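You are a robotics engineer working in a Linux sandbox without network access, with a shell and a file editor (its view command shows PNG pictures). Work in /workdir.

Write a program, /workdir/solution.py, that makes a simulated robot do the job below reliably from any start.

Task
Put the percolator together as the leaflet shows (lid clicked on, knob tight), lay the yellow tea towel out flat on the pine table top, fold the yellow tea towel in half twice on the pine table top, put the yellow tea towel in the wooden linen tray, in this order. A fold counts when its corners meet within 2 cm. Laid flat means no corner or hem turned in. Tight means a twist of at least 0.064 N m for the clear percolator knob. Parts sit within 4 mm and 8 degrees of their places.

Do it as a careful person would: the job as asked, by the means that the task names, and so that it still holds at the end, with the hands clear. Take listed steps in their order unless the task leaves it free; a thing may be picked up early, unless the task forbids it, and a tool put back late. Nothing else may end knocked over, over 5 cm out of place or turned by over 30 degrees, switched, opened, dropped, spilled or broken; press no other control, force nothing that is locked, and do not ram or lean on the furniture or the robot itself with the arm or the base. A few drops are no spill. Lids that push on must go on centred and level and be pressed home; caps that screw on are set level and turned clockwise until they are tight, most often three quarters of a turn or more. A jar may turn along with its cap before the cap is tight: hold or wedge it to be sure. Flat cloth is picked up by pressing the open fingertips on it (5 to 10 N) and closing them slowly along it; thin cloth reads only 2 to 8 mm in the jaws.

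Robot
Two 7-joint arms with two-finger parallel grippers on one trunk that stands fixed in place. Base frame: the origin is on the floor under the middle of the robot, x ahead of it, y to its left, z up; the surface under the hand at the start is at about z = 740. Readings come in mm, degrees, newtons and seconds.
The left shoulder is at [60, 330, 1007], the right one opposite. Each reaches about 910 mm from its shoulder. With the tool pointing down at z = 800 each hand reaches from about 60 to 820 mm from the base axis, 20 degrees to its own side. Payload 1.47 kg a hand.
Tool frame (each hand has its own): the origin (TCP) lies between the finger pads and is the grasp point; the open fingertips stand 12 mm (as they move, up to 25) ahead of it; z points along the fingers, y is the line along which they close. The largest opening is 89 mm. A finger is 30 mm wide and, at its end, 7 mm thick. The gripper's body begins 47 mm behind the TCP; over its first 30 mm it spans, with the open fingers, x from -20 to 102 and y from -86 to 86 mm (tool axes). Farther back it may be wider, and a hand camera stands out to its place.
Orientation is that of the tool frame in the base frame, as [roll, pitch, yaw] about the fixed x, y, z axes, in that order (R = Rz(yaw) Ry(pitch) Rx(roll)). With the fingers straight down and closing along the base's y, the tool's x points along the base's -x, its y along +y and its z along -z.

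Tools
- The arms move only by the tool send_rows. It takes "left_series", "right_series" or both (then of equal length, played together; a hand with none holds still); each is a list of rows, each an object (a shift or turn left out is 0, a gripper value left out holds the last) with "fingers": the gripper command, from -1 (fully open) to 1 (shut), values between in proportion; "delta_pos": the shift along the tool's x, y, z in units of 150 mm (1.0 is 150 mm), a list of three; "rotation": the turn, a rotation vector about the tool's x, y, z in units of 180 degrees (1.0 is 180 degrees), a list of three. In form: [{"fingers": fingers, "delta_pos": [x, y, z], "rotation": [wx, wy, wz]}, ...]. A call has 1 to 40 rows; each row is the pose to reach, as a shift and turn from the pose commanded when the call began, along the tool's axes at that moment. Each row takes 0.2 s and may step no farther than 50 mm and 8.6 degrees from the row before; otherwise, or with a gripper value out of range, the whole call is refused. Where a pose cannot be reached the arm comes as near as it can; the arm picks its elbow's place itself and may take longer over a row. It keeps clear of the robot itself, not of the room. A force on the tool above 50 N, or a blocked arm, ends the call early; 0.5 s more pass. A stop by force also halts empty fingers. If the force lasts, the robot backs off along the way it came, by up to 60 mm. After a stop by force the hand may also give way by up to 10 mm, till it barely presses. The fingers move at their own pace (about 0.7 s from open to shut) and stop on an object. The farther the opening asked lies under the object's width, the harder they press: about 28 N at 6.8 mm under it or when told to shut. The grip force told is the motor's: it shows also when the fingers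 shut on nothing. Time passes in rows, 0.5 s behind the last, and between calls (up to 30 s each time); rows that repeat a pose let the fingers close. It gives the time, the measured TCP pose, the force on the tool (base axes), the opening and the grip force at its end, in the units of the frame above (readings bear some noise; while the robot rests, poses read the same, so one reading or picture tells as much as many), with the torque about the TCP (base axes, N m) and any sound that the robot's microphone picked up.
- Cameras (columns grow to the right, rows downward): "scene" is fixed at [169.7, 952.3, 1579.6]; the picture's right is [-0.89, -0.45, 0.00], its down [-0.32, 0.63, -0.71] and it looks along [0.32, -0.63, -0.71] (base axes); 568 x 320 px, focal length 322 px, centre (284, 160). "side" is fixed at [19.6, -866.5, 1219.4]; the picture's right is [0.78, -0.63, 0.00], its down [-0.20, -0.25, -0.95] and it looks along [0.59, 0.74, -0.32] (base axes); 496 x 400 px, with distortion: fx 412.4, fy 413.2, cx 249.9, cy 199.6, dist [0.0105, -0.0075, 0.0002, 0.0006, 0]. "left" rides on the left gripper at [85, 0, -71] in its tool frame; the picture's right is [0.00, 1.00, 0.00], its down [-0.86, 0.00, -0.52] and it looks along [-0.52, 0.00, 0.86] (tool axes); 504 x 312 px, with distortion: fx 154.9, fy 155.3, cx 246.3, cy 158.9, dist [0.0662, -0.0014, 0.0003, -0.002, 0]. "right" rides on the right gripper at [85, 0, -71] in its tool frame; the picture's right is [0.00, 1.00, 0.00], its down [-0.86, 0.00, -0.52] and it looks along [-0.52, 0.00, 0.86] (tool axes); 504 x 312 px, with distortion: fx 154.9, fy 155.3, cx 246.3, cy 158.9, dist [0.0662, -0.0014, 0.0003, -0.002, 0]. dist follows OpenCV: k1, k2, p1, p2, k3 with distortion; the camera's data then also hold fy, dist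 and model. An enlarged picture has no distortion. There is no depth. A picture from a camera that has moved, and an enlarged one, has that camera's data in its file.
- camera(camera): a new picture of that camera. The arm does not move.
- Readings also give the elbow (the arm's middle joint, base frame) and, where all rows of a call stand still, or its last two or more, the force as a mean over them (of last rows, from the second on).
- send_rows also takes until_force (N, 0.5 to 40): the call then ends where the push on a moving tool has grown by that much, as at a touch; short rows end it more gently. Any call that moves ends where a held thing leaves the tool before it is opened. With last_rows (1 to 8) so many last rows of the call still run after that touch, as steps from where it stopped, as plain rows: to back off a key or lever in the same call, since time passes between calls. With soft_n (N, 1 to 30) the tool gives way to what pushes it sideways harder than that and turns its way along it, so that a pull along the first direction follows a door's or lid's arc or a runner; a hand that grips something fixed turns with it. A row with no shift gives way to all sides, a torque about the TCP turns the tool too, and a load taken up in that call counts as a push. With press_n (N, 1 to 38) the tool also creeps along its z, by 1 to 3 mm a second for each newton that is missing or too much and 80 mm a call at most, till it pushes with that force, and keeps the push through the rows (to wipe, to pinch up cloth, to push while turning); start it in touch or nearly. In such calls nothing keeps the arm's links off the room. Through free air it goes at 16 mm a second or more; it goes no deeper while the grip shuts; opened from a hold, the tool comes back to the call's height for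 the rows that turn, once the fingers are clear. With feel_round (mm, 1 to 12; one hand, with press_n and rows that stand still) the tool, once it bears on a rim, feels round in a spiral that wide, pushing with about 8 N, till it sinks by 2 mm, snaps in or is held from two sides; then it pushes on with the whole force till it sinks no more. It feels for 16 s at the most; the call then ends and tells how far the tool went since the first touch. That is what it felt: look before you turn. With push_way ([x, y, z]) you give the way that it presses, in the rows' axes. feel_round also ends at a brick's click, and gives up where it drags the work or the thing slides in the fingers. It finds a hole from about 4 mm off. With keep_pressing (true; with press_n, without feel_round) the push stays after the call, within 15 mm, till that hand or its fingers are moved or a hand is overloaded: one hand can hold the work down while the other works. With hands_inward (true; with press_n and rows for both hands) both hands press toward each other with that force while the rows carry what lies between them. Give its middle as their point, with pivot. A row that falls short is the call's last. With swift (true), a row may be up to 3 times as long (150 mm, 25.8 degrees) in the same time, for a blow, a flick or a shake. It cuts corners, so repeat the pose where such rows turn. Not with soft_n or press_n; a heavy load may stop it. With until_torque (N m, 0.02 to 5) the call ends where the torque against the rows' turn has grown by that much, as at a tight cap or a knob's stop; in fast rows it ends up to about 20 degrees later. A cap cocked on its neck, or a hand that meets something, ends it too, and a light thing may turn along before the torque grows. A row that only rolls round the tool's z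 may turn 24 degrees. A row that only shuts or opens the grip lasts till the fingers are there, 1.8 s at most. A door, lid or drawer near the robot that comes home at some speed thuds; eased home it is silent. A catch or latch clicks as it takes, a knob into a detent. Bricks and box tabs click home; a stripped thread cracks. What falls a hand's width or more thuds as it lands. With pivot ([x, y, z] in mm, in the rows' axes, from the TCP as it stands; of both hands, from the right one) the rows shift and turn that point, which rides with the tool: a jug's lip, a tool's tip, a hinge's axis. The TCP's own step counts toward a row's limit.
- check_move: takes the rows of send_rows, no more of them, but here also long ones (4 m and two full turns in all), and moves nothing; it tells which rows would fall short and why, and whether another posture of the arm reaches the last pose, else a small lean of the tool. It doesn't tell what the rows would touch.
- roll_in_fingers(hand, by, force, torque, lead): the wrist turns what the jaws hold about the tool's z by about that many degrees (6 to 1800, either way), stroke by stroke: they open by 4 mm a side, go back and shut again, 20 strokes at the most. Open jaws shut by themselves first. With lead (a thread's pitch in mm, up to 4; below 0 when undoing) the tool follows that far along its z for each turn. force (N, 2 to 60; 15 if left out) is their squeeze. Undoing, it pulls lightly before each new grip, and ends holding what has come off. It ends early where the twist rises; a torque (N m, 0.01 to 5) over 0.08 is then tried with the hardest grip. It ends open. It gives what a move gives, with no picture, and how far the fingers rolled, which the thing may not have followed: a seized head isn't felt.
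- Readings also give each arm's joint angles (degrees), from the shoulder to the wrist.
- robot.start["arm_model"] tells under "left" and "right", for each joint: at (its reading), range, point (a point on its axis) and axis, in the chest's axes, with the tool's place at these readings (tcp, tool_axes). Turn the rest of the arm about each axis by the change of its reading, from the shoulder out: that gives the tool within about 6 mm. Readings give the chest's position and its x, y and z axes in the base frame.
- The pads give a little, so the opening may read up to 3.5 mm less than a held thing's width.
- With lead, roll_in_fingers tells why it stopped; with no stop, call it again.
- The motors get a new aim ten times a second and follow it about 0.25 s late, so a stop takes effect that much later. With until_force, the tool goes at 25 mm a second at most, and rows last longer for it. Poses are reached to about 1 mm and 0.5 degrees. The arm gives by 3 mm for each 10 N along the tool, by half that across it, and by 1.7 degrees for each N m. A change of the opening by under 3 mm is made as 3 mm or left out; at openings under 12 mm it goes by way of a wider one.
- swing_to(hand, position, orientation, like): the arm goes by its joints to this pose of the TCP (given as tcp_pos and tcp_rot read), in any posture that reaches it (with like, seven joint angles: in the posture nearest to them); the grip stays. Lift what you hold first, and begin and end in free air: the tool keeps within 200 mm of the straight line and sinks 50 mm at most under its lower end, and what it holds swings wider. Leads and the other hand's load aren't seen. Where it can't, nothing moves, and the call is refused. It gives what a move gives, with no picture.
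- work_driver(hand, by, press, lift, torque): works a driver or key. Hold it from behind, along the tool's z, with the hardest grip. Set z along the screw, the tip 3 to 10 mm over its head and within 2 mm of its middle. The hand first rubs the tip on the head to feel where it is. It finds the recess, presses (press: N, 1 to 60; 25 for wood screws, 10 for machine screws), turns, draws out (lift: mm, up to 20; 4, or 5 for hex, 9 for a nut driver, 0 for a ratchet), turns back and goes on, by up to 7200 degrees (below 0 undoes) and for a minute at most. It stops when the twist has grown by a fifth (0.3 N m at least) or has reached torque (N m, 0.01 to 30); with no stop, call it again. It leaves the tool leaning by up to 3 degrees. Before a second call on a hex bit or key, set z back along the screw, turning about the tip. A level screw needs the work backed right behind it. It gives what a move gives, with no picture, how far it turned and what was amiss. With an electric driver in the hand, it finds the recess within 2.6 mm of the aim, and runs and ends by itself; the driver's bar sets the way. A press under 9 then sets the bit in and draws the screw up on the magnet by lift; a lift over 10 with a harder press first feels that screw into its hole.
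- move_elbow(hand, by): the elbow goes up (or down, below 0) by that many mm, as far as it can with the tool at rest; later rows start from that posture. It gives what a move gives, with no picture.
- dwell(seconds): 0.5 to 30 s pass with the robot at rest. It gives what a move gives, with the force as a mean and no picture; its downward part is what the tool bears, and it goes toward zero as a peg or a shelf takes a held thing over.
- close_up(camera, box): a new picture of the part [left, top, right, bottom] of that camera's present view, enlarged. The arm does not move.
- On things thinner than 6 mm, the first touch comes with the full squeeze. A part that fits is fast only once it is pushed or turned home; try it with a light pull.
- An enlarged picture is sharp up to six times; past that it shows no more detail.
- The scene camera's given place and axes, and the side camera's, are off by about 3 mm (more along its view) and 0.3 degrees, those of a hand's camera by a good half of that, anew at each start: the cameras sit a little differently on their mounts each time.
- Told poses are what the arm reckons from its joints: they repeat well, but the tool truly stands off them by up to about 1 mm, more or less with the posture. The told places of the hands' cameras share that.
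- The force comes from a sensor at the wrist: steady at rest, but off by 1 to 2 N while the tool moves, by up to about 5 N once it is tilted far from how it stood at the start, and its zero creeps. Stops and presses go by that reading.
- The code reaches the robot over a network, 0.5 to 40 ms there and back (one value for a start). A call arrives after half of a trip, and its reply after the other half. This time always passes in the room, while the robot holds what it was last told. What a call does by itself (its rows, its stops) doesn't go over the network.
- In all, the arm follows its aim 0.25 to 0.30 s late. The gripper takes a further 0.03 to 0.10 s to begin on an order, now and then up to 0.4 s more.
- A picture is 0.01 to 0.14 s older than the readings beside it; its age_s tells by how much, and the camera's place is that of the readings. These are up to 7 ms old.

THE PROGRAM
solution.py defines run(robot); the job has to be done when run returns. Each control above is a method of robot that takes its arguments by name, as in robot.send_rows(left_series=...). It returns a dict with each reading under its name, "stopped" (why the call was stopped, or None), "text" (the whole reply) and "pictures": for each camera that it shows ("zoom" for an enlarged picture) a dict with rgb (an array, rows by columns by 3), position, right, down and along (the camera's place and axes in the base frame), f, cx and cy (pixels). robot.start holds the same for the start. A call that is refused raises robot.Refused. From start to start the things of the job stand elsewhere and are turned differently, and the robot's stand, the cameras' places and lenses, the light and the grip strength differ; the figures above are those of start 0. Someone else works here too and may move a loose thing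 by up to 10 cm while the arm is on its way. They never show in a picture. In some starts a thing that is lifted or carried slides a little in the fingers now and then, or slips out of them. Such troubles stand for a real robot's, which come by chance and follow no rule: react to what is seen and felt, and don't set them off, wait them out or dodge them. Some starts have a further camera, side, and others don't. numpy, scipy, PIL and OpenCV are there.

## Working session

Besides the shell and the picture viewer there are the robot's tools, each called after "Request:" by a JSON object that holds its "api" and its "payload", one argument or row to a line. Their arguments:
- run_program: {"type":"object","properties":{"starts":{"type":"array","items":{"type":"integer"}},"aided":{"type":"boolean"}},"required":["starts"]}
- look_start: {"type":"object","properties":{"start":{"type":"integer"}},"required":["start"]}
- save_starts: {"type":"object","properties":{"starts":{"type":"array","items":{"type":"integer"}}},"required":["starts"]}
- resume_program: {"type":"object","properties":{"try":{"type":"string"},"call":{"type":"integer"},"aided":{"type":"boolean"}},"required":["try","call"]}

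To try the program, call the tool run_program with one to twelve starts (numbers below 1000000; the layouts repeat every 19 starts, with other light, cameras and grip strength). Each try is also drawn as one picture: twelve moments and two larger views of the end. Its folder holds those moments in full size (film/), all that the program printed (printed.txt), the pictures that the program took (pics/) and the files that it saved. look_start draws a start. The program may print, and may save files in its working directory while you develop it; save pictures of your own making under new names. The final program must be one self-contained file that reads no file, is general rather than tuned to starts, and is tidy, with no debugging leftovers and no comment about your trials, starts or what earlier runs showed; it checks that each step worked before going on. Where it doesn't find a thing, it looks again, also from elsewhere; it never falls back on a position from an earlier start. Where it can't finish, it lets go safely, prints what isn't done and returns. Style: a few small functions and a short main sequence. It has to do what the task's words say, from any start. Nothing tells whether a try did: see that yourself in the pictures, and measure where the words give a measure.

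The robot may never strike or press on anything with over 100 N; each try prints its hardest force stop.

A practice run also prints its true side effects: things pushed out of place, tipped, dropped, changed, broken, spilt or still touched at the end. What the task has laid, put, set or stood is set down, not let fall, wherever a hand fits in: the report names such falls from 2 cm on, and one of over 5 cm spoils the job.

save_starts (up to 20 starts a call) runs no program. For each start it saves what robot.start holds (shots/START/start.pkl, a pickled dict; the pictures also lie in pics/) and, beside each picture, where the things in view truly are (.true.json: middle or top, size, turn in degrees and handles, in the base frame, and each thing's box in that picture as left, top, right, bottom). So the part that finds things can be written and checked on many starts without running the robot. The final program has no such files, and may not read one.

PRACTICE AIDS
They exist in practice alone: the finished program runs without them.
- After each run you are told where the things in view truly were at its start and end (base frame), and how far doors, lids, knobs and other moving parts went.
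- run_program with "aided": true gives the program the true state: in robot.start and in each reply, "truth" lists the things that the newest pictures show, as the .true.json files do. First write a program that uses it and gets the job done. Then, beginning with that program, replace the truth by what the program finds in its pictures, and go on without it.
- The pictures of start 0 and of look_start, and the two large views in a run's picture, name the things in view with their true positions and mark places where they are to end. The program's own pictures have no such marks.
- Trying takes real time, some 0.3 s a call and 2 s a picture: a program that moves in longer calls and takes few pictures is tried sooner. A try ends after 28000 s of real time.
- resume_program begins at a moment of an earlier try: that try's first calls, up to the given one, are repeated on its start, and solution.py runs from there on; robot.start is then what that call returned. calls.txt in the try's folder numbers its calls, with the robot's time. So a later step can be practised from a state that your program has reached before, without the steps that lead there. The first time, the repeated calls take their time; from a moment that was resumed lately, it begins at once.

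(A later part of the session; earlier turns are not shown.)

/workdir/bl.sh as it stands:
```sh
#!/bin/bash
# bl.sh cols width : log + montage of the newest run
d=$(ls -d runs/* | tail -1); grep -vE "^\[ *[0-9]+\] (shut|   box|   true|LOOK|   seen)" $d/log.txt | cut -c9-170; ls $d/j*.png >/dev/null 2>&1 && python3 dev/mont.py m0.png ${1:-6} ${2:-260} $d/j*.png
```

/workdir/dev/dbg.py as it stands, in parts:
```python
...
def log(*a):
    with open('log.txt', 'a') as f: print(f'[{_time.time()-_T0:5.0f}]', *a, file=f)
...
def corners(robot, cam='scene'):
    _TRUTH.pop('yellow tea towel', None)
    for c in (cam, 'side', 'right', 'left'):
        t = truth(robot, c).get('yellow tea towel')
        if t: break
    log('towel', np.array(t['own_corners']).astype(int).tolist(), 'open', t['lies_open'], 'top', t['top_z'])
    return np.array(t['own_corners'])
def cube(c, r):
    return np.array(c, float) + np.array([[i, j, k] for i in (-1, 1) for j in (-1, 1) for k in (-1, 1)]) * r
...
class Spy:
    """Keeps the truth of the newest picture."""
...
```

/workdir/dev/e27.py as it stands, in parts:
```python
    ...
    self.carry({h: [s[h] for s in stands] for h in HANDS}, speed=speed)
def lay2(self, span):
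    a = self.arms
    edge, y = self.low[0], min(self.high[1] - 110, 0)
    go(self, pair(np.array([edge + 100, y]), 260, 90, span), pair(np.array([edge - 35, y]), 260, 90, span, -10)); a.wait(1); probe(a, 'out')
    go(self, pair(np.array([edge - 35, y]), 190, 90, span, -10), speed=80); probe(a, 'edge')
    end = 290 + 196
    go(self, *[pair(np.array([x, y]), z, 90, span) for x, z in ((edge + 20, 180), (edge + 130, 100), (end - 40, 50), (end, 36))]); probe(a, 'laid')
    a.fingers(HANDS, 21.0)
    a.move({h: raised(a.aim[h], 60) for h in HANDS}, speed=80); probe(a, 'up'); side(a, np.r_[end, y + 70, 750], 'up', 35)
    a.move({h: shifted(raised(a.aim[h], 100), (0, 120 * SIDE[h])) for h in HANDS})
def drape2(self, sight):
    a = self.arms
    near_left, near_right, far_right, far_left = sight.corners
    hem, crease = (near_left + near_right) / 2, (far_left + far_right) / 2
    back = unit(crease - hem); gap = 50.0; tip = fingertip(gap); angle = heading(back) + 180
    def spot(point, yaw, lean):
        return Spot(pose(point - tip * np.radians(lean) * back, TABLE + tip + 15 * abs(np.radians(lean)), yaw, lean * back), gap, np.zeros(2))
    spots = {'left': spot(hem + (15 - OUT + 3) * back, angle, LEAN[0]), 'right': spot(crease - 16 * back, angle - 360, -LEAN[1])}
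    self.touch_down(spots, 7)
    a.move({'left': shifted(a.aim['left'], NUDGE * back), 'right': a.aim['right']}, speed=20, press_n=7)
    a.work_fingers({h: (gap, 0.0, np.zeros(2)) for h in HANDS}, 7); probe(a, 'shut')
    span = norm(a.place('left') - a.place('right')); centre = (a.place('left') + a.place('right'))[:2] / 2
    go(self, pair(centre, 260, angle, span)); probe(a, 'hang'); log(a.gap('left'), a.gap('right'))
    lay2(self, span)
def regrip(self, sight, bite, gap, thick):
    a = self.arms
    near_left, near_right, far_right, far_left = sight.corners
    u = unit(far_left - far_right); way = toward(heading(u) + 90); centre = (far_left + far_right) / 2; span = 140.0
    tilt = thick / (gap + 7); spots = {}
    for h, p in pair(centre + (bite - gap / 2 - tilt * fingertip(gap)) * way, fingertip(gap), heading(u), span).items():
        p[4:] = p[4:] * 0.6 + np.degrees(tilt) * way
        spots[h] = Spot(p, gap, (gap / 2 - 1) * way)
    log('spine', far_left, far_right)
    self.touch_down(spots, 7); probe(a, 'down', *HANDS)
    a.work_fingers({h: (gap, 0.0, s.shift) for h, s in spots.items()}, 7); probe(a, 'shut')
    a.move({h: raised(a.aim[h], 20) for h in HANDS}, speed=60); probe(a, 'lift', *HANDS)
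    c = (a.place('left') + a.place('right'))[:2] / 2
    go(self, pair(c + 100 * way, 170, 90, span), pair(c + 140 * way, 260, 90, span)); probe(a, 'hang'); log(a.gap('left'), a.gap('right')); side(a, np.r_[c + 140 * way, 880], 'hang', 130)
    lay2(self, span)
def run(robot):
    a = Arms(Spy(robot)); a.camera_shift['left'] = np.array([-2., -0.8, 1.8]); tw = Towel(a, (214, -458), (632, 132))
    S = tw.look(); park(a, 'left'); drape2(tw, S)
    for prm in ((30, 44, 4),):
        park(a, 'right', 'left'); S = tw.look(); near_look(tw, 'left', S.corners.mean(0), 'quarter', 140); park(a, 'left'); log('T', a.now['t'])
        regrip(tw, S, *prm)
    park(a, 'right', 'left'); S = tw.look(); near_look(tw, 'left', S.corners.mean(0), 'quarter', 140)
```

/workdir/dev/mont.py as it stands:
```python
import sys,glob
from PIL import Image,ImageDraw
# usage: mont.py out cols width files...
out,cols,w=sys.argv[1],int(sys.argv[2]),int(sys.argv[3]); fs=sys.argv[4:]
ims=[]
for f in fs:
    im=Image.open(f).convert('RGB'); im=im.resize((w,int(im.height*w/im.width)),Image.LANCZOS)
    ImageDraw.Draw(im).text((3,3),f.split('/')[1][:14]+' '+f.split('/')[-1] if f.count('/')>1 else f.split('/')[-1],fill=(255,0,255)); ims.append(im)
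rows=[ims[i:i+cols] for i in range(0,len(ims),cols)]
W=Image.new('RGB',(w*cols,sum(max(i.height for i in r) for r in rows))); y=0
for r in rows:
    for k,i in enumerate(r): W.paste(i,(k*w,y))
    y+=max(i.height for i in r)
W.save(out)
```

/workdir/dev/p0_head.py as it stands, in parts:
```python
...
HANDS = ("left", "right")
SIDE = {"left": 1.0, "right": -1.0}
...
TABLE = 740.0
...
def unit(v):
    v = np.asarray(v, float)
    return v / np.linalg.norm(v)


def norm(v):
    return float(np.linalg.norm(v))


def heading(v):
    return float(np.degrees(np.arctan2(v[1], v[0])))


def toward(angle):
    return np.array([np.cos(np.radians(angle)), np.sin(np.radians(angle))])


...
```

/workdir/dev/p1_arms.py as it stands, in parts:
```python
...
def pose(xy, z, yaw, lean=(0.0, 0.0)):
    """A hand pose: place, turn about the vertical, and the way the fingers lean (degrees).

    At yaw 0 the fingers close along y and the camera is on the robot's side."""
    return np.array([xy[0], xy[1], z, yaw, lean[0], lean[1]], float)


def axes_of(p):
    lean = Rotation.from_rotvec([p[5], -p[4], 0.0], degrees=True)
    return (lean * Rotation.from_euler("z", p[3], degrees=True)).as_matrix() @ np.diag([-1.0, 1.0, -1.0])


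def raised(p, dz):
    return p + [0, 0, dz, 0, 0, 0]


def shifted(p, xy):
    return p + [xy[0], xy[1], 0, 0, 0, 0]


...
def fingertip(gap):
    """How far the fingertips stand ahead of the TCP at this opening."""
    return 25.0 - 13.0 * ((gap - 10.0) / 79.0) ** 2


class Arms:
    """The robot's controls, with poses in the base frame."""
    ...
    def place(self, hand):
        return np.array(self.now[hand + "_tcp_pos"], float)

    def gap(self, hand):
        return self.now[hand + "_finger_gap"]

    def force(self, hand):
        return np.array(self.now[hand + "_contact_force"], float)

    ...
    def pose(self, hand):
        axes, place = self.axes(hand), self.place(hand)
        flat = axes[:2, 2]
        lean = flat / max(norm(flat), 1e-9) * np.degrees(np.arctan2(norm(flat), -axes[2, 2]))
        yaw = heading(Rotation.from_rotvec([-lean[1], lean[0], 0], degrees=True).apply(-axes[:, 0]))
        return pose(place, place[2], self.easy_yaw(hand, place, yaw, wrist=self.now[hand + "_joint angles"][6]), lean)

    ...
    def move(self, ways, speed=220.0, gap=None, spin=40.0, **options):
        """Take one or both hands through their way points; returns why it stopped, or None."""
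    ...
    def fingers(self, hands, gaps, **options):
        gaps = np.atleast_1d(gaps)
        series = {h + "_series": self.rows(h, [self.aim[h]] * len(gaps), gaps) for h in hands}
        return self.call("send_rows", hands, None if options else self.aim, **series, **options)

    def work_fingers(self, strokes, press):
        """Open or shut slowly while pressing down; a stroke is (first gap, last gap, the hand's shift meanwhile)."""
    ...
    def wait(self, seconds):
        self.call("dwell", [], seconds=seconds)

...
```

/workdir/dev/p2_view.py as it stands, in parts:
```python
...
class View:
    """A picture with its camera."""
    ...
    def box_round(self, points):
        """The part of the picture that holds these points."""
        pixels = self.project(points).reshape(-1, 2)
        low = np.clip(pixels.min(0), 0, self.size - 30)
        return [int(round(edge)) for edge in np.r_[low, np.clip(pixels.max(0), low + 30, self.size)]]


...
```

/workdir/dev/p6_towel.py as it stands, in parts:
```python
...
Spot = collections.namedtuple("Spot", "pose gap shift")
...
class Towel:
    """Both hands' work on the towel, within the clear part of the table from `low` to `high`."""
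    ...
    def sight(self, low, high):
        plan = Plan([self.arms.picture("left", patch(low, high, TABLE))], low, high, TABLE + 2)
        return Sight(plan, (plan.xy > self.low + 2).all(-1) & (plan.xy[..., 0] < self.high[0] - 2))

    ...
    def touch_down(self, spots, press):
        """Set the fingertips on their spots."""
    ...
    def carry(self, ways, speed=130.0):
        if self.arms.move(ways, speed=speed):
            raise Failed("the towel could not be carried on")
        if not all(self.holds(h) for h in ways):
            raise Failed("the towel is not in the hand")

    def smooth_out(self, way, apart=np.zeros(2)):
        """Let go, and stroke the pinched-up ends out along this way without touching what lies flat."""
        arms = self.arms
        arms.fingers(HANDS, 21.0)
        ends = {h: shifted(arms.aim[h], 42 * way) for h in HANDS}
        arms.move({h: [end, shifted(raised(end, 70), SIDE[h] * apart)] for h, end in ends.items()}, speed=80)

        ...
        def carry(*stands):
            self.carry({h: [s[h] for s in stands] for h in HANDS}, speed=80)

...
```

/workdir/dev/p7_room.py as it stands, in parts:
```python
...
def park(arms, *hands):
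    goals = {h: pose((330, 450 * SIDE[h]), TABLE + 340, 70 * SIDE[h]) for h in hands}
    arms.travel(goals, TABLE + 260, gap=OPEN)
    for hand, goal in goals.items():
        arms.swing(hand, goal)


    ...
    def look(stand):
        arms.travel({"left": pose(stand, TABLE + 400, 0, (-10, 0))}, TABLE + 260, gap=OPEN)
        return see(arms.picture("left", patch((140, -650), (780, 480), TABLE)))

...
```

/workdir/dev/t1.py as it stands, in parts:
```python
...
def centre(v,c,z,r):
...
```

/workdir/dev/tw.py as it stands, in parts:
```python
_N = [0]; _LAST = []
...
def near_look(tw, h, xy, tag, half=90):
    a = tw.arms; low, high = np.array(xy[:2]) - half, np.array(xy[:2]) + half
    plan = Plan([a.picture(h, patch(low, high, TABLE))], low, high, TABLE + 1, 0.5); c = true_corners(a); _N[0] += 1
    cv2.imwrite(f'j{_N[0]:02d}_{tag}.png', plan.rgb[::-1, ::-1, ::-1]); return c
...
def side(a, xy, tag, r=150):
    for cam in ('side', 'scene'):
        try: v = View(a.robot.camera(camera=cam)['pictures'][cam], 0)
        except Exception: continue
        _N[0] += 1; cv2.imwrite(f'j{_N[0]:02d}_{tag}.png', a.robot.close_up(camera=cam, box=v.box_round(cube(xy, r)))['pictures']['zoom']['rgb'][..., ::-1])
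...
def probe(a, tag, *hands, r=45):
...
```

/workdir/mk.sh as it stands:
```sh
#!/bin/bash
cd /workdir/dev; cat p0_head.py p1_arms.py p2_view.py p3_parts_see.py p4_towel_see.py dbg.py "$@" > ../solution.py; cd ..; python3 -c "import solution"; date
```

View /workdir/m0.png

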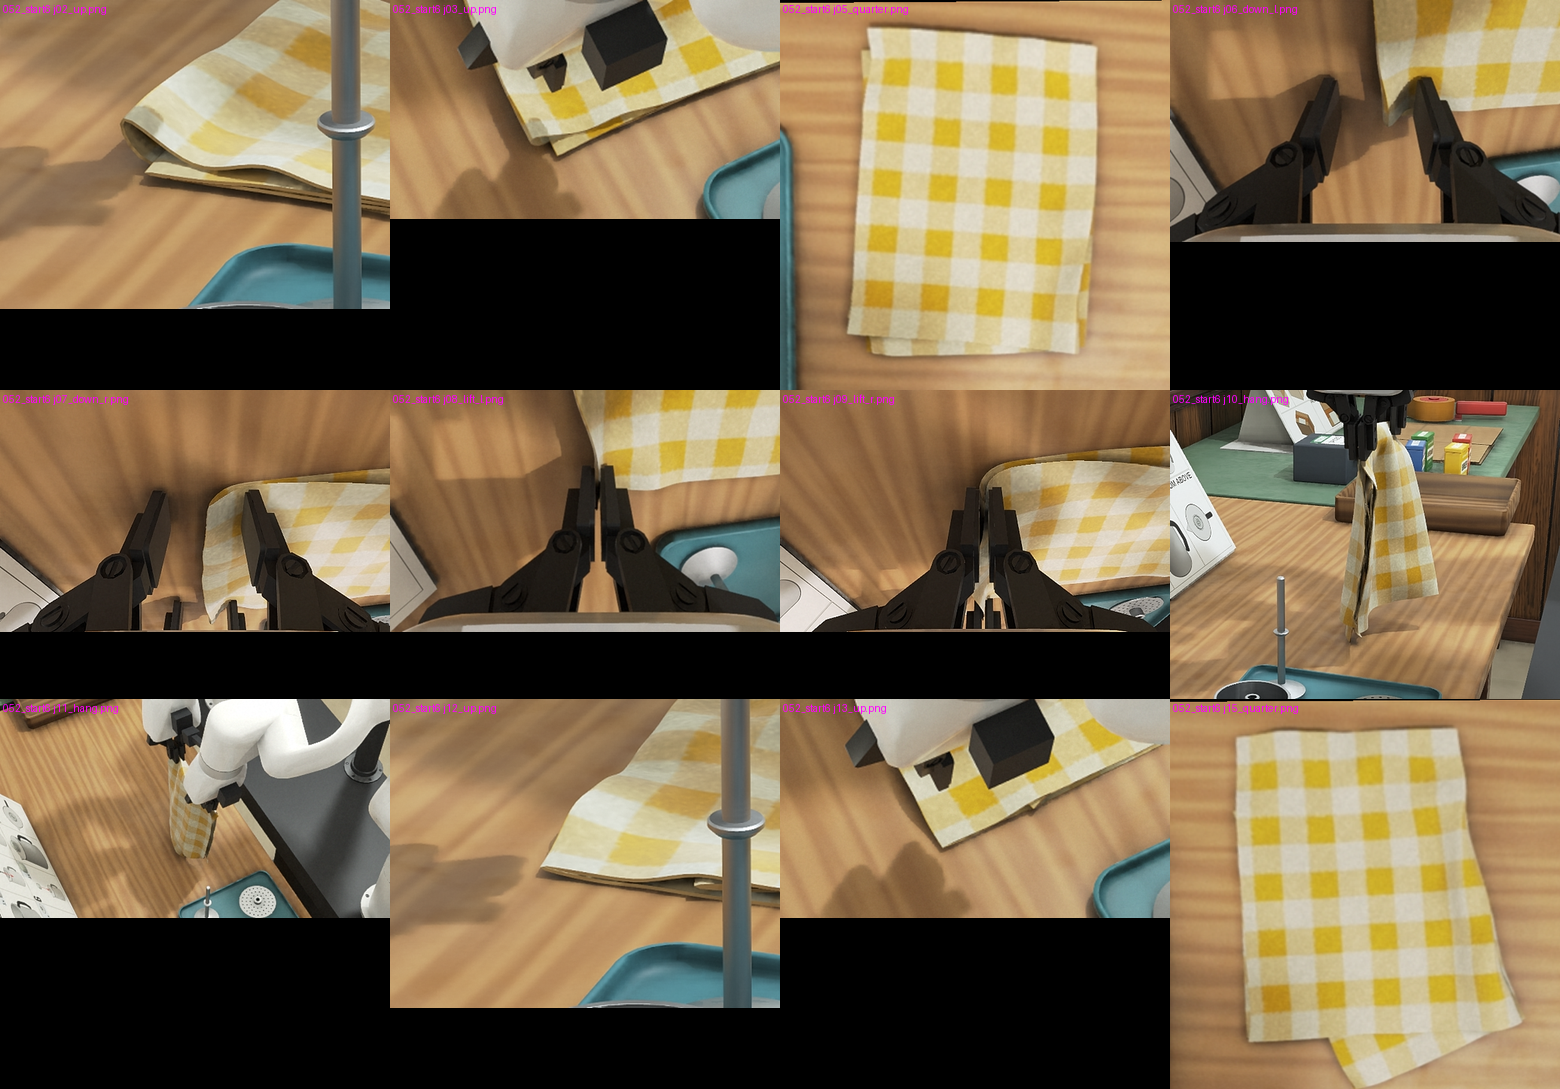

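```bash
cd /workdir/dev && cp e27.py e28.py && python3 - <<'EOF'
s=open('e28.py').read()
s=s.replace("gap = 50.0; tip","gap = 86.0; tip")
s=s.replace("a.work_fingers({h: (gap, 0.0, np.zeros(2)) for h in HANDS}, 7); probe(a, 'shut')\n    span","shut(self, spots); probe(a, 'shut', *HANDS)\n    span")
s=s.replace("def lay2","""def shut(self, spots, press=7):
    a = self.arms; gaps = {h: s.gap for h, s in spots.items()}
    for _ in range(8):
        if not a.work_fingers({h: (gaps[h], 0.0, s.shift * gaps[h] / s.gap) for h, s in spots.items()}, press): break
        gaps = {h: a.gap(h) for h in spots}
def lay2""")
s=s.replace("a.work_fingers({h: (gap, 0.0, s.shift) for h, s in spots.items()}, 7)","shut(self, spots)")
s=s.replace("190, 90, span, -10","170, 90, span, -10").replace("(edge + 20, 180), (edge + 130, 100)","(edge + 20, 160), (edge + 120, 90)").replace("290 + 196","290 + 176")
s=s.replace("((30, 44, 4),)","((48, 62, 4),)")
s=s.replace("log(a.gap('left'), a.gap('right'))\n    lay2(self, span)\ndef regrip","log(a.gap('left'), a.gap('right')); side(a, np.r_[centre, 900], 'hang', 110)\n    lay2(self, span)\ndef regrip")
open('e28.py','w').write(s)
EOF
cd .. && ./mk.sh p6_towel.py p7_room.py tw.py e28.py
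```

```text
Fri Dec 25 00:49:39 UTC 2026
```

Request:
{"api": "resume_program", "payload": {
  "try": "049_start6",
  "call": 178,
  "aided": true
}}

```text
start 6: the program ran to its end; ended at 430 s after 104 calls; force stops 0; side effects: linen box was pushed out of place; picture: runs/053_start6/film.png
truly, at the start (base frame, mm): percolator pot middle [581.0, 331.0, 802.0], turned 137.0 degrees; pump stem middle [401.0, 176.0, 808.0], turned -89.0 degrees; grounds basket middle [397.0, 269.0, 764.0], turned -89.0 degrees; spreader plate middle [291.0, 190.0, 750.0], turned -89.0 degrees; percolator lid middle [294.0, 315.0, 756.0], turned -89.0 degrees; clear percolator knob middle [400.0, 358.0, 758.0], turned -89.0 degrees; yellow tea towel middle [452.0, -98.0, 767.0], its own corners [[369.0, -162.0, 741.0], [423.0, -44.0, 741.0], [389.0, -29.0, 741.0], [539.0, -188.0, 741.0]], 20% lying open; pine table top top [620.0, -52.0, 740.0], turned 90.0 degrees; linen box top [396.0, -347.0, 746.0], turned -86.0 degrees; draining tray middle [343.0, 265.0, 746.0], turned -89.0 degrees; percolator leaflet middle [687.0, -55.0, 873.0], turned -92.0 degrees; wooden linen tray middle [396.0, -347.0, 762.0], turned -86.0 degrees
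truly, at the end (base frame, mm): percolator pot middle [581.0, 331.0, 802.0], turned 137.0 degrees; pump stem middle [401.0, 176.0, 808.0], turned -89.0 degrees; grounds basket middle [397.0, 269.0, 764.0], turned -89.0 degrees; spreader plate middle [291.0, 190.0, 750.0], turned -89.0 degrees; percolator lid middle [294.0, 315.0, 756.0], turned -89.0 degrees; clear percolator knob middle [400.0, 358.0, 758.0], turned -89.0 degrees; yellow tea towel middle [391.0, -19.0, 744.0], its own corners [[289.0, 58.0, 741.0], [281.0, 47.0, 747.0], [278.0, 42.0, 747.0], [268.0, 20.0, 751.0]], 27% lying open; pine table top top [620.0, -52.0, 740.0], turned 90.0 degrees; linen box top [392.0, -571.0, 746.0], turned -90.0 degrees; wooden linen tray middle [392.0, -571.0, 762.0], turned -90.0 degrees; percolator leaflet middle [726.0, -52.0, 873.0], turned -90.0 degrees
```

```bash
cd /workdir && ./bl.sh 5 310
```

```text
P shut    327,-325,747  316,30,743    315,41,741    329,-322,745  | l 321,-140,767 g6.4 F8 T0.03,0.10 r 463,-140,768 g4.4 F6 T-0.05,0.01
P hang    319,-147,791  317,-125,803  325,-136,789  318,-146,794  |
6.0 4.4
P out     165,74,795    181,72,806    171,64,791    166,75,797    |
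P edge    149,78,741    174,73,716    164,66,702    160,68,741    |
P laid    282,79,750    300,83,742    295,79,743    283,75,748    |
P up      281,79,750    299,83,742    294,79,743    282,74,748    |
T 381.7
spine [506.2  80.9] [491.2 -84.3]
P down    282,79,750    299,83,742    294,79,743    282,74,748    | l 491,69,763 g62.8 F8 T-0.30,0.15 r 478,-70,762 g62.8 F7 T0.17,-0.12
P shut    280,76,751    297,82,742    292,78,743    280,72,749    |
P lift    278,74,750    294,81,742    289,77,743    278,71,748    | l 459,72,785 g12.3 F-1 T-0.27,0.07 r 447,-67,784 g3.6 F0 T0.31,-0.03
P hang    307,72,801    331,56,784    324,51,780    317,45,780    |
12.0 3.6
P out     169,52,803    181,36,784    174,29,780    169,20,778    |
P edge    155,56,741    180,29,694    174,19,690    172,-7,699    |
P laid    290,58,741    281,47,748    279,42,747    268,20,751    |
P up      289,58,741    281,47,747    278,42,747    268,20,751    |
```

View /workdir/m0.png

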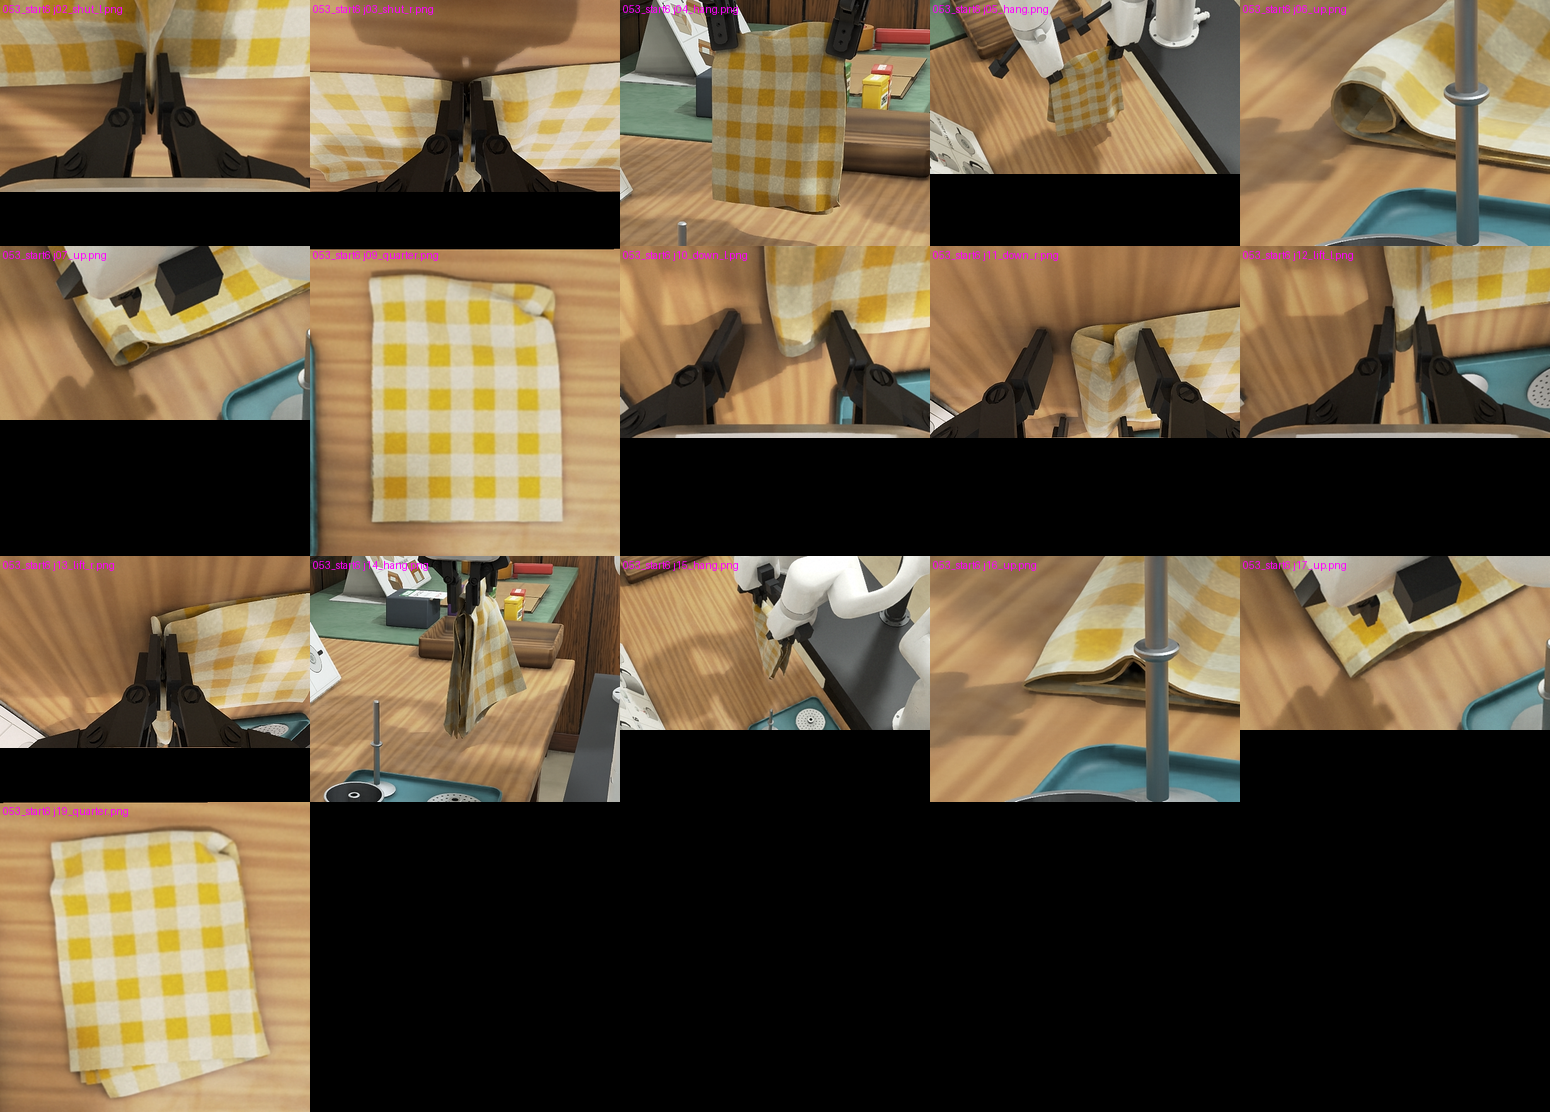

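```bash
cd /workdir && cat > dev/t13.py <<'EOF'
import sys,glob,re,numpy as np
np.set_printoptions(precision=0,suppress=True,linewidth=200)
for d in sorted(sum([glob.glob(f'/workdir/runs/{r}_*') for r in sys.argv[1:]],[])):
    last=None;n=0
    for l in open(d+'/log.txt'):
        if '   true' in l: last=np.array(eval(re.search(r'\[\[.*\]\]',l).group()),float)
        if 'WIDTH' in l: n+=1
        if 'FOLD1' in l:
            c=last; m=c.mean(0); o=np.argsort([(np.degrees(np.arctan2(*(p-m)[1::-1]))-90)%360 for p in c]); c=c[o]
            ref=np.array([[-170,217.5],[-170,-217.5],[170,-217.5],[170,217.5]])
            z=(c[:,0]-m[0]+1j*(c[:,1]-m[1])); r=ref[:,0]+1j*ref[:,1]; a=np.angle((z*r.conj()).sum()); e=z*np.exp(-1j*a)-r
            print(d[-11:],'lays',n,' '.join(f'({-np.sign(q.real)*k.real:3.0f},{-np.sign(q.imag)*k.imag:3.0f},z{p[2]-741:2.0f})' for k,q,p in zip(e,r,c)), 'rot',round(np.degrees(a),1), 'near x',c[:2,0]); break
EOF
python3 dev/t13.py 047
```

```text
/047_start0 lays 2 (  4, -2,z 0) (  4,  1,z 0) (  1,  7,z 9) (  6, 11,z10) rot -0.3 near x [290. 288.]
/047_start1 lays 3 (  9, -1,z 0) (  4, -3,z 0) (  5,  4,z12) (  8,  1,z13) rot -1.4 near x [247. 231.]
047_start13 lays 2 (  4,  1,z 0) (  3, -1,z 5) (  5,  3,z11) (  3,  1,z 9) rot -4.5 near x [306. 270.]
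047_start14 lays 6 ( 17, -3,z 0) (  6,  1,z 0) (  3,  2,z 9) ( 19,  6,z 0) rot 3.1 near x [253. 266.]
047_start16 lays 3 (  7,  2,z 8) (  2, -1,z 6) (  5,  6,z 4) (  4,  2,z 9) rot 0.7 near x [272. 272.]
/047_start2 lays 3 ( 10,  3,z 8) (  1, -2,z 0) (  5,  8,z 3) (  6,  2,z 0) rot -0.5 near x [283. 270.]
/047_start5 lays 3 (  5,  1,z 0) (  4, -2,z 0) (  5,  6,z 5) (  4,  4,z12) rot 0.1 near x [273. 272.]
/047_start6 lays 3 (  7,  7,z 0) ( -0, -0,z 0) (  6,  9,z 0) (  1,  1,z 9) rot 0.7 near x [263. 261.]
```

```bash
cd /workdir/dev && cat > e29.py <<'EOF'
BITE = 38.0; LEAN = (12, 10); NUDGE = 14; OUT = 12; TILT = -30
def pair(centre, height, angle, span, tilt=0.0):
    """Poses with the shut fingertips this high above the centre."""
    u = toward(angle); t = np.radians(tilt)
    return {h: pose(centre + SIDE[h] * u * span / 2 - [25 * np.sin(t), 0], TABLE + height + 25 * np.cos(t), angle - 180 + 180 * SIDE[h], -SIDE[h] * lean * u + [tilt, 0]) for h, lean in zip(HANDS, LEAN)}
def go(self, *stands, speed=110):
    self.carry({h: [s[h] for s in stands] for h in HANDS}, speed=speed)
def shut(self, spots, press=7):
    a = self.arms; gaps = {h: s.gap for h, s in spots.items()}
    for _ in range(8):
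        if not a.work_fingers({h: (gaps[h], 0.0, s.shift * gaps[h] / s.gap) for h, s in spots.items()}, press): break
        gaps = {h: a.gap(h) for h in spots}
def back(p, d):
    return p - np.r_[d * axes_of(p)[:, 2], 0, 0, 0]
def lay2(self, span):
    a = self.arms
    edge, y = self.low[0], min(self.high[1] - 110, 0)
    go(self, pair(np.array([edge + 100, y]), 235, 90, span), pair(np.array([edge - 39, y]), 235, 90, span, -10)); a.wait(1); probe(a, 'out')
    go(self, pair(np.array([edge - 39, y]), 145, 90, span, -10), speed=80)
    end = 290 + 176
    go(self, *[pair(np.array([x, y]), z, 90, span, t) for x, z, t in ((edge + 20, 135, -10), (edge + 120, 65, -20), (end - 40, 25, TILT), (end, 16, TILT))]); probe(a, 'laid'); side(a, np.r_[end, y + 70, 770], 'laid', 55)
    held = dict(a.aim)
    a.fingers(HANDS, [15, 25, 35, 42])
    a.move({h: back(a.aim[h], 60) for h in HANDS}, speed=60); probe(a, 'up'); side(a, np.r_[end + 10, y + 70, 750], 'up', 35)
    return held
def drape2(self, sight):
    a = self.arms
    near_left, near_right, far_right, far_left = sight.corners
    hem, crease = (near_left + near_right) / 2, (far_left + far_right) / 2
    back = unit(crease - hem); gap = 86.0; tip = fingertip(gap); angle = heading(back) + 180
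    def spot(point, yaw, lean):
        return Spot(pose(point - tip * np.radians(lean) * back, TABLE + tip + 15 * abs(np.radians(lean)), yaw, lean * back), gap, np.zeros(2))
    spots = {'left': spot(hem + (15 - OUT + 3) * back, angle, LEAN[0]), 'right': spot(crease - 16 * back, angle - 360, -LEAN[1])}
    self.touch_down(spots, 7)
    a.move({'left': shifted(a.aim['left'], NUDGE * back), 'right': a.aim['right']}, speed=20, press_n=7)
    shut(self, spots); probe(a, 'shut')
    span = norm(a.place('left') - a.place('right')); centre = (a.place('left') + a.place('right'))[:2] / 2
    go(self, pair(centre, 235, angle, span)); probe(a, 'hang'); log(a.gap('left'), a.gap('right'))
    return lay2(self, span), span
def regrip(self, held, span):
    a = self.arms
    a.fingers(HANDS, 50)
    log(a.move(held, speed=25, until_force=4)); probe(a, 'down', *HANDS)
    a.fingers(HANDS, [45, 40, 35, 30, 25, 20, 15, 0, 0, 0]); probe(a, 'shut', *HANDS)
    c = (held['left'] + held['right'])[:2] / 2; way = np.array([-1., 0])
    go(self, pair(c + 60 * way, 110, 90, span, -15), pair(c + 140 * way, 235, 90, span)); probe(a, 'hang'); log(a.gap('left'), a.gap('right'))
    return lay2(self, span)
def run(robot):
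    a = Arms(Spy(robot)); a.camera_shift['left'] = np.array([-2., -0.8, 1.8]); tw = Towel(a, (214, -458), (632, 132))
    S = tw.look(); park(a, 'left'); held, span = drape2(tw, S)
    regrip(tw, held, span)
    a.move({h: shifted(raised(a.aim[h], 100), (0, 120 * SIDE[h])) for h in HANDS})
    park(a, 'right', 'left'); S = tw.look(); near_look(tw, 'left', S.corners.mean(0), 'quarter', 140)
EOF
cd .. && ./mk.sh p6_towel.py p7_room.py tw.py e29.py
```

```text
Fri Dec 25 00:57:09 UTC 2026
```

Request:
{"api": "resume_program", "payload": {
  "try": "049_start6",
  "call": 178,
  "aided": true
}}

```text
start 6: the program ran to its end; ended at 418 s after 79 calls; force stops 0; side effects: linen box was pushed out of place; picture: runs/054_start6/film.png
truly, at the start (base frame, mm): percolator pot middle [581.0, 331.0, 802.0], turned 137.0 degrees; pump stem middle [401.0, 176.0, 808.0], turned -89.0 degrees; grounds basket middle [397.0, 269.0, 764.0], turned -89.0 degrees; spreader plate middle [291.0, 190.0, 750.0], turned -89.0 degrees; percolator lid middle [294.0, 315.0, 756.0], turned -89.0 degrees; clear percolator knob middle [400.0, 358.0, 758.0], turned -89.0 degrees; yellow tea towel middle [452.0, -98.0, 767.0], its own corners [[369.0, -162.0, 741.0], [423.0, -44.0, 741.0], [389.0, -29.0, 741.0], [539.0, -188.0, 741.0]], 20% lying open; pine table top top [620.0, -52.0, 740.0], turned 90.0 degrees; linen box top [396.0, -347.0, 746.0], turned -86.0 degrees; draining tray middle [343.0, 265.0, 746.0], turned -89.0 degrees; percolator leaflet middle [687.0, -55.0, 873.0], turned -92.0 degrees; wooden linen tray middle [396.0, -347.0, 762.0], turned -86.0 degrees
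truly, at the end (base frame, mm): percolator pot middle [581.0, 331.0, 802.0], turned 137.0 degrees; pump stem middle [401.0, 176.0, 808.0], turned -89.0 degrees; grounds basket middle [397.0, 269.0, 764.0], turned -89.0 degrees; spreader plate middle [291.0, 190.0, 750.0], turned -89.0 degrees; percolator lid middle [294.0, 315.0, 756.0], turned -89.0 degrees; clear percolator knob middle [400.0, 358.0, 758.0], turned -89.0 degrees; yellow tea towel middle [377.0, -9.0, 745.0], its own corners [[284.0, 79.0, 745.0], [257.0, 44.0, 748.0], [251.0, 39.0, 750.0], [280.0, 74.0, 747.0]], 29% lying open; pine table top top [620.0, -52.0, 740.0], turned 90.0 degrees; linen box top [392.0, -571.0, 746.0], turned -90.0 degrees; wooden linen tray middle [392.0, -571.0, 762.0], turned -90.0 degrees; percolator leaflet middle [726.0, -52.0, 873.0], turned -90.0 degrees
```

```bash
cd /workdir && ./bl.sh 5 310
```

```text
P shut    322,-325,747  314,29,743    312,40,741    324,-322,745  |
P hang    317,-146,794  318,-125,808  326,-132,792  316,-145,795  |
6.0 6.4
P out     154,67,796    169,64,808    166,56,793    157,71,797    |
P laid    283,79,749    306,89,750    300,88,749    284,70,748    |
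P up      283,78,749    305,89,749    299,88,749    283,69,748    |
None
P down    283,78,749    305,89,749    299,88,749    283,69,748    | l 479,70,778 g49.7 F3 T-0.02,-0.02 r 478,-70,777 g50.1 F0 T-0.01,0.06
P shut    282,78,749    305,89,749    299,88,749    283,69,748    | l 478,70,777 g4.4 F0 T-0.05,0.08 r 478,-70,778 g2.3 F1 T0.02,0.07
P hang    337,71,790    360,43,762    354,32,751    338,74,789    |
4.4 2.3
P out     172,71,791    180,43,760    173,34,750    172,74,789    |
P laid    285,79,745    257,43,749    251,39,750    280,74,747    |
P up      284,79,745    257,44,748    251,39,750    280,74,747    |
```

View /workdir/m0.png

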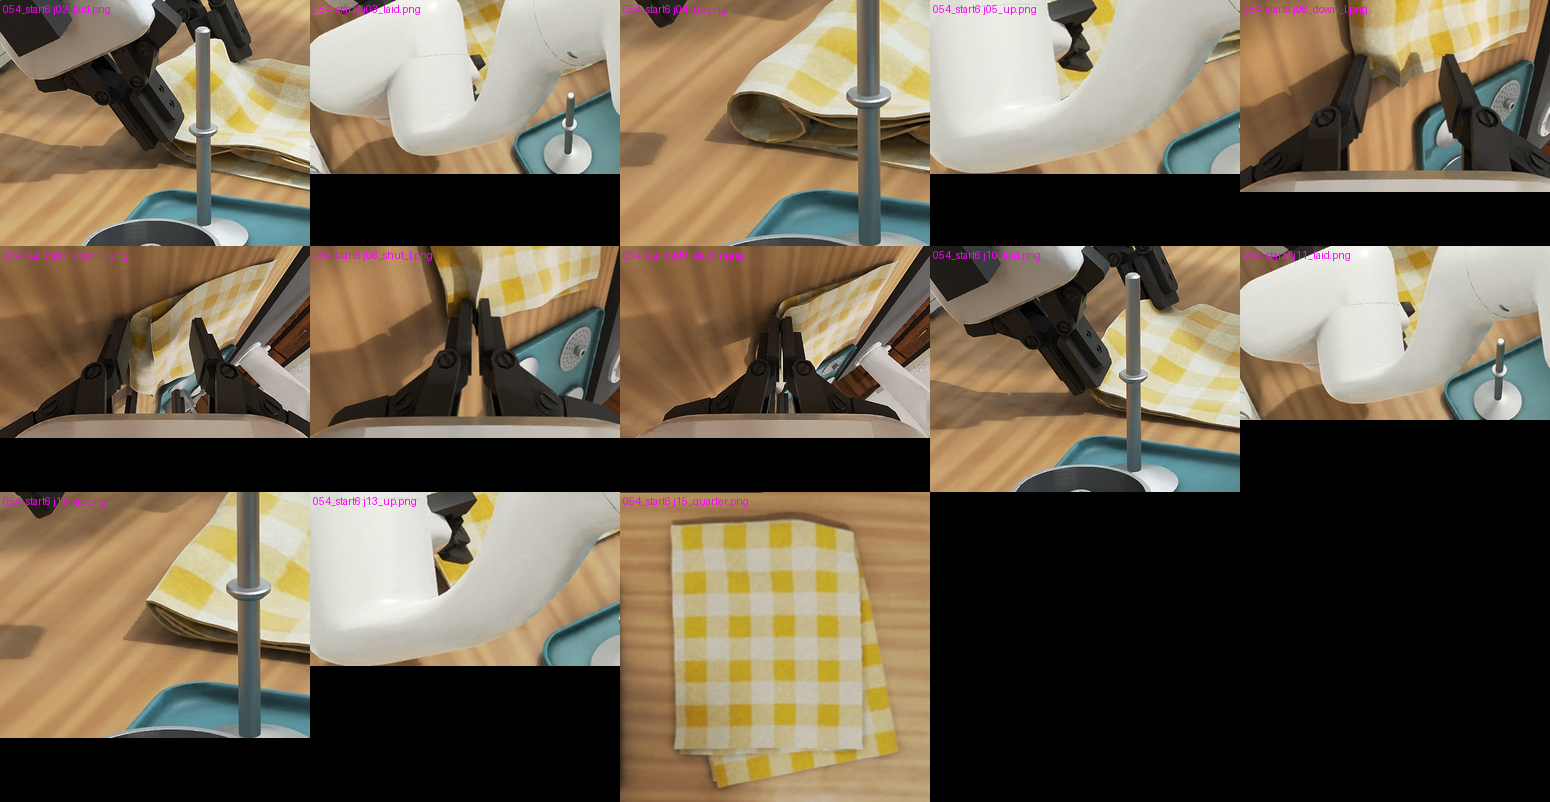

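```bash
cd /workdir/dev && cp e29.py e30.py && python3 - <<'EOF'
s=open('e30.py').read()
s=s.replace("def lay2(self, span):","def lay2(self, span, last=False):")
old=s[s.index("    go(self, *[pair(np.array([x, y]), z, 90, span, t)"):s.index("def drape2")]
new="""    go(self, *[pair(np.array([x, y]), z, 90, span, t) for x, z, t in ((edge + 20, 135, -10), (edge + 120, 65, -5), (end - 60, 25, 0), (end - 30, 8, 0))]); probe(a, 'low')
    go(self, pair(np.array([end, y]), 8, 90, span), speed=40); probe(a, 'laid'); log(a.force('left'), a.force('right')); side1(a, np.r_[end - 30, y + 85, 760], 'laid', 55)
    go(self, pair(np.array([end, y]), 12, 90, span), speed=40)
    held = dict(a.aim)
    if last:
        self.smooth_out(toward(0))
    else:
        a.fingers(HANDS, [15, 25, 35, 42])
        a.move({h: back(a.aim[h], 60) for h in HANDS}, speed=60)
    probe(a, 'up'); side1(a, np.r_[end + 10, y + 85, 750], 'up', 35); side1(a, np.r_[end - 120, y + 85, 750], 'up', 55)
    return held
def side1(a, xy, tag, r):
    v = View(a.robot.camera(camera='side')['pictures']['side'], 0)
    _N[0] += 1; cv2.imwrite(f'j{_N[0]:02d}_{tag}.png', a.robot.close_up(camera='side', box=v.box_round(cube(xy, r)))['pictures']['zoom']['rgb'][..., ::-1])
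"""
s=s.replace(old,new)
s=s.replace("a.fingers(HANDS, 50)","a.fingers(HANDS, 62)").replace("[45, 40, 35, 30","[55, 50, 45, 40, 35, 30")
s=s.replace("pair(c + 60 * way, 110, 90, span, -15)","pair(c + 60 * way, 110, 90, span)")
s=s.replace("log(a.gap('left'), a.gap('right'))\n    return lay2(self, span)\n","log(a.gap('left'), a.gap('right'))\n    return lay2(self, span, True)\n")
open('e30.py','w').write(s)
EOF
cd .. && ./mk.sh p6_towel.py p7_room.py tw.py e30.py
```

```text
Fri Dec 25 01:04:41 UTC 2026
```

Request:
{"api": "resume_program", "payload": {
  "try": "049_start6",
  "call": 178,
  "aided": true
}}

```text
start 6: the program ran to its end; ended at 441 s after 81 calls; force stops 0; side effects: linen box was pushed out of place; picture: runs/055_start6/film.png
truly, at the start (base frame, mm): percolator pot middle [581.0, 331.0, 802.0], turned 137.0 degrees; pump stem middle [401.0, 176.0, 808.0], turned -89.0 degrees; grounds basket middle [397.0, 269.0, 764.0], turned -89.0 degrees; spreader plate middle [291.0, 190.0, 750.0], turned -89.0 degrees; percolator lid middle [294.0, 315.0, 756.0], turned -89.0 degrees; clear percolator knob middle [400.0, 358.0, 758.0], turned -89.0 degrees; yellow tea towel middle [452.0, -98.0, 767.0], its own corners [[369.0, -162.0, 741.0], [423.0, -44.0, 741.0], [389.0, -29.0, 741.0], [539.0, -188.0, 741.0]], 20% lying open; pine table top top [620.0, -52.0, 740.0], turned 90.0 degrees; linen box top [396.0, -347.0, 746.0], turned -86.0 degrees; draining tray middle [343.0, 265.0, 746.0], turned -89.0 degrees; percolator leaflet middle [687.0, -55.0, 873.0], turned -92.0 degrees; wooden linen tray middle [396.0, -347.0, 762.0], turned -86.0 degrees
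truly, at the end (base frame, mm): percolator pot middle [581.0, 331.0, 802.0], turned 137.0 degrees; pump stem middle [401.0, 176.0, 808.0], turned -89.0 degrees; grounds basket middle [397.0, 269.0, 764.0], turned -89.0 degrees; spreader plate middle [291.0, 190.0, 750.0], turned -89.0 degrees; percolator lid middle [294.0, 315.0, 756.0], turned -89.0 degrees; clear percolator knob middle [400.0, 358.0, 758.0], turned -89.0 degrees; yellow tea towel middle [376.0, 1.0, 744.0], its own corners [[294.0, 78.0, 751.0], [276.0, 93.0, 752.0], [259.0, 92.0, 747.0], [291.0, 68.0, 750.0]], 29% lying open; pine table top top [620.0, -52.0, 740.0], turned 90.0 degrees; linen box top [392.0, -571.0, 746.0], turned -90.0 degrees; wooden linen tray middle [392.0, -571.0, 762.0], turned -90.0 degrees; percolator leaflet middle [726.0, -52.0, 873.0], turned -90.0 degrees
```

```bash
cd /workdir && ./bl.sh 4 390
```

```text
P shut    322,-325,746  316,30,743    316,41,741    324,-323,745  |
P hang    323,-150,794  322,-131,801  335,-141,775  322,-148,802  |
5.6 6.8
P out     168,66,797    181,72,804    173,53,774    169,71,803    |
P low     257,72,757    268,78,751    242,65,745    262,71,751    |
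P laid    286,71,757    297,76,751    271,63,745    291,69,750    |
[-0.4 -0.2  2.7] [0.2 0.5 0.8]
P up      287,71,757    299,77,751    272,64,745    292,70,751    |
None
P down    287,71,757    299,77,751    272,64,745    292,70,751    | l 466,70,776 g62.4 F1 T-0.02,0.08 r 465,-71,776 g62.4 F-0 T-0.06,0.05
P shut    287,71,756    299,77,751    272,64,745    293,70,750    | l 466,70,776 g4.0 F1 T-0.04,0.01 r 466,-71,776 g4.4 F0 T-0.07,0.06
P hang    297,70,803    314,77,779    291,99,777    305,74,804    |
4.0 4.4
P out     145,67,802    167,53,771    146,84,762    151,66,802    |
P low     261,76,752    248,94,751    231,93,747    262,69,749    |
P laid    289,75,752    276,93,751    259,92,747    291,69,749    |
[-0.4 -0.2  3.3] [-0.2  0.3  1.3]
P up      294,78,751    276,93,752    259,92,747    291,68,750    |
```

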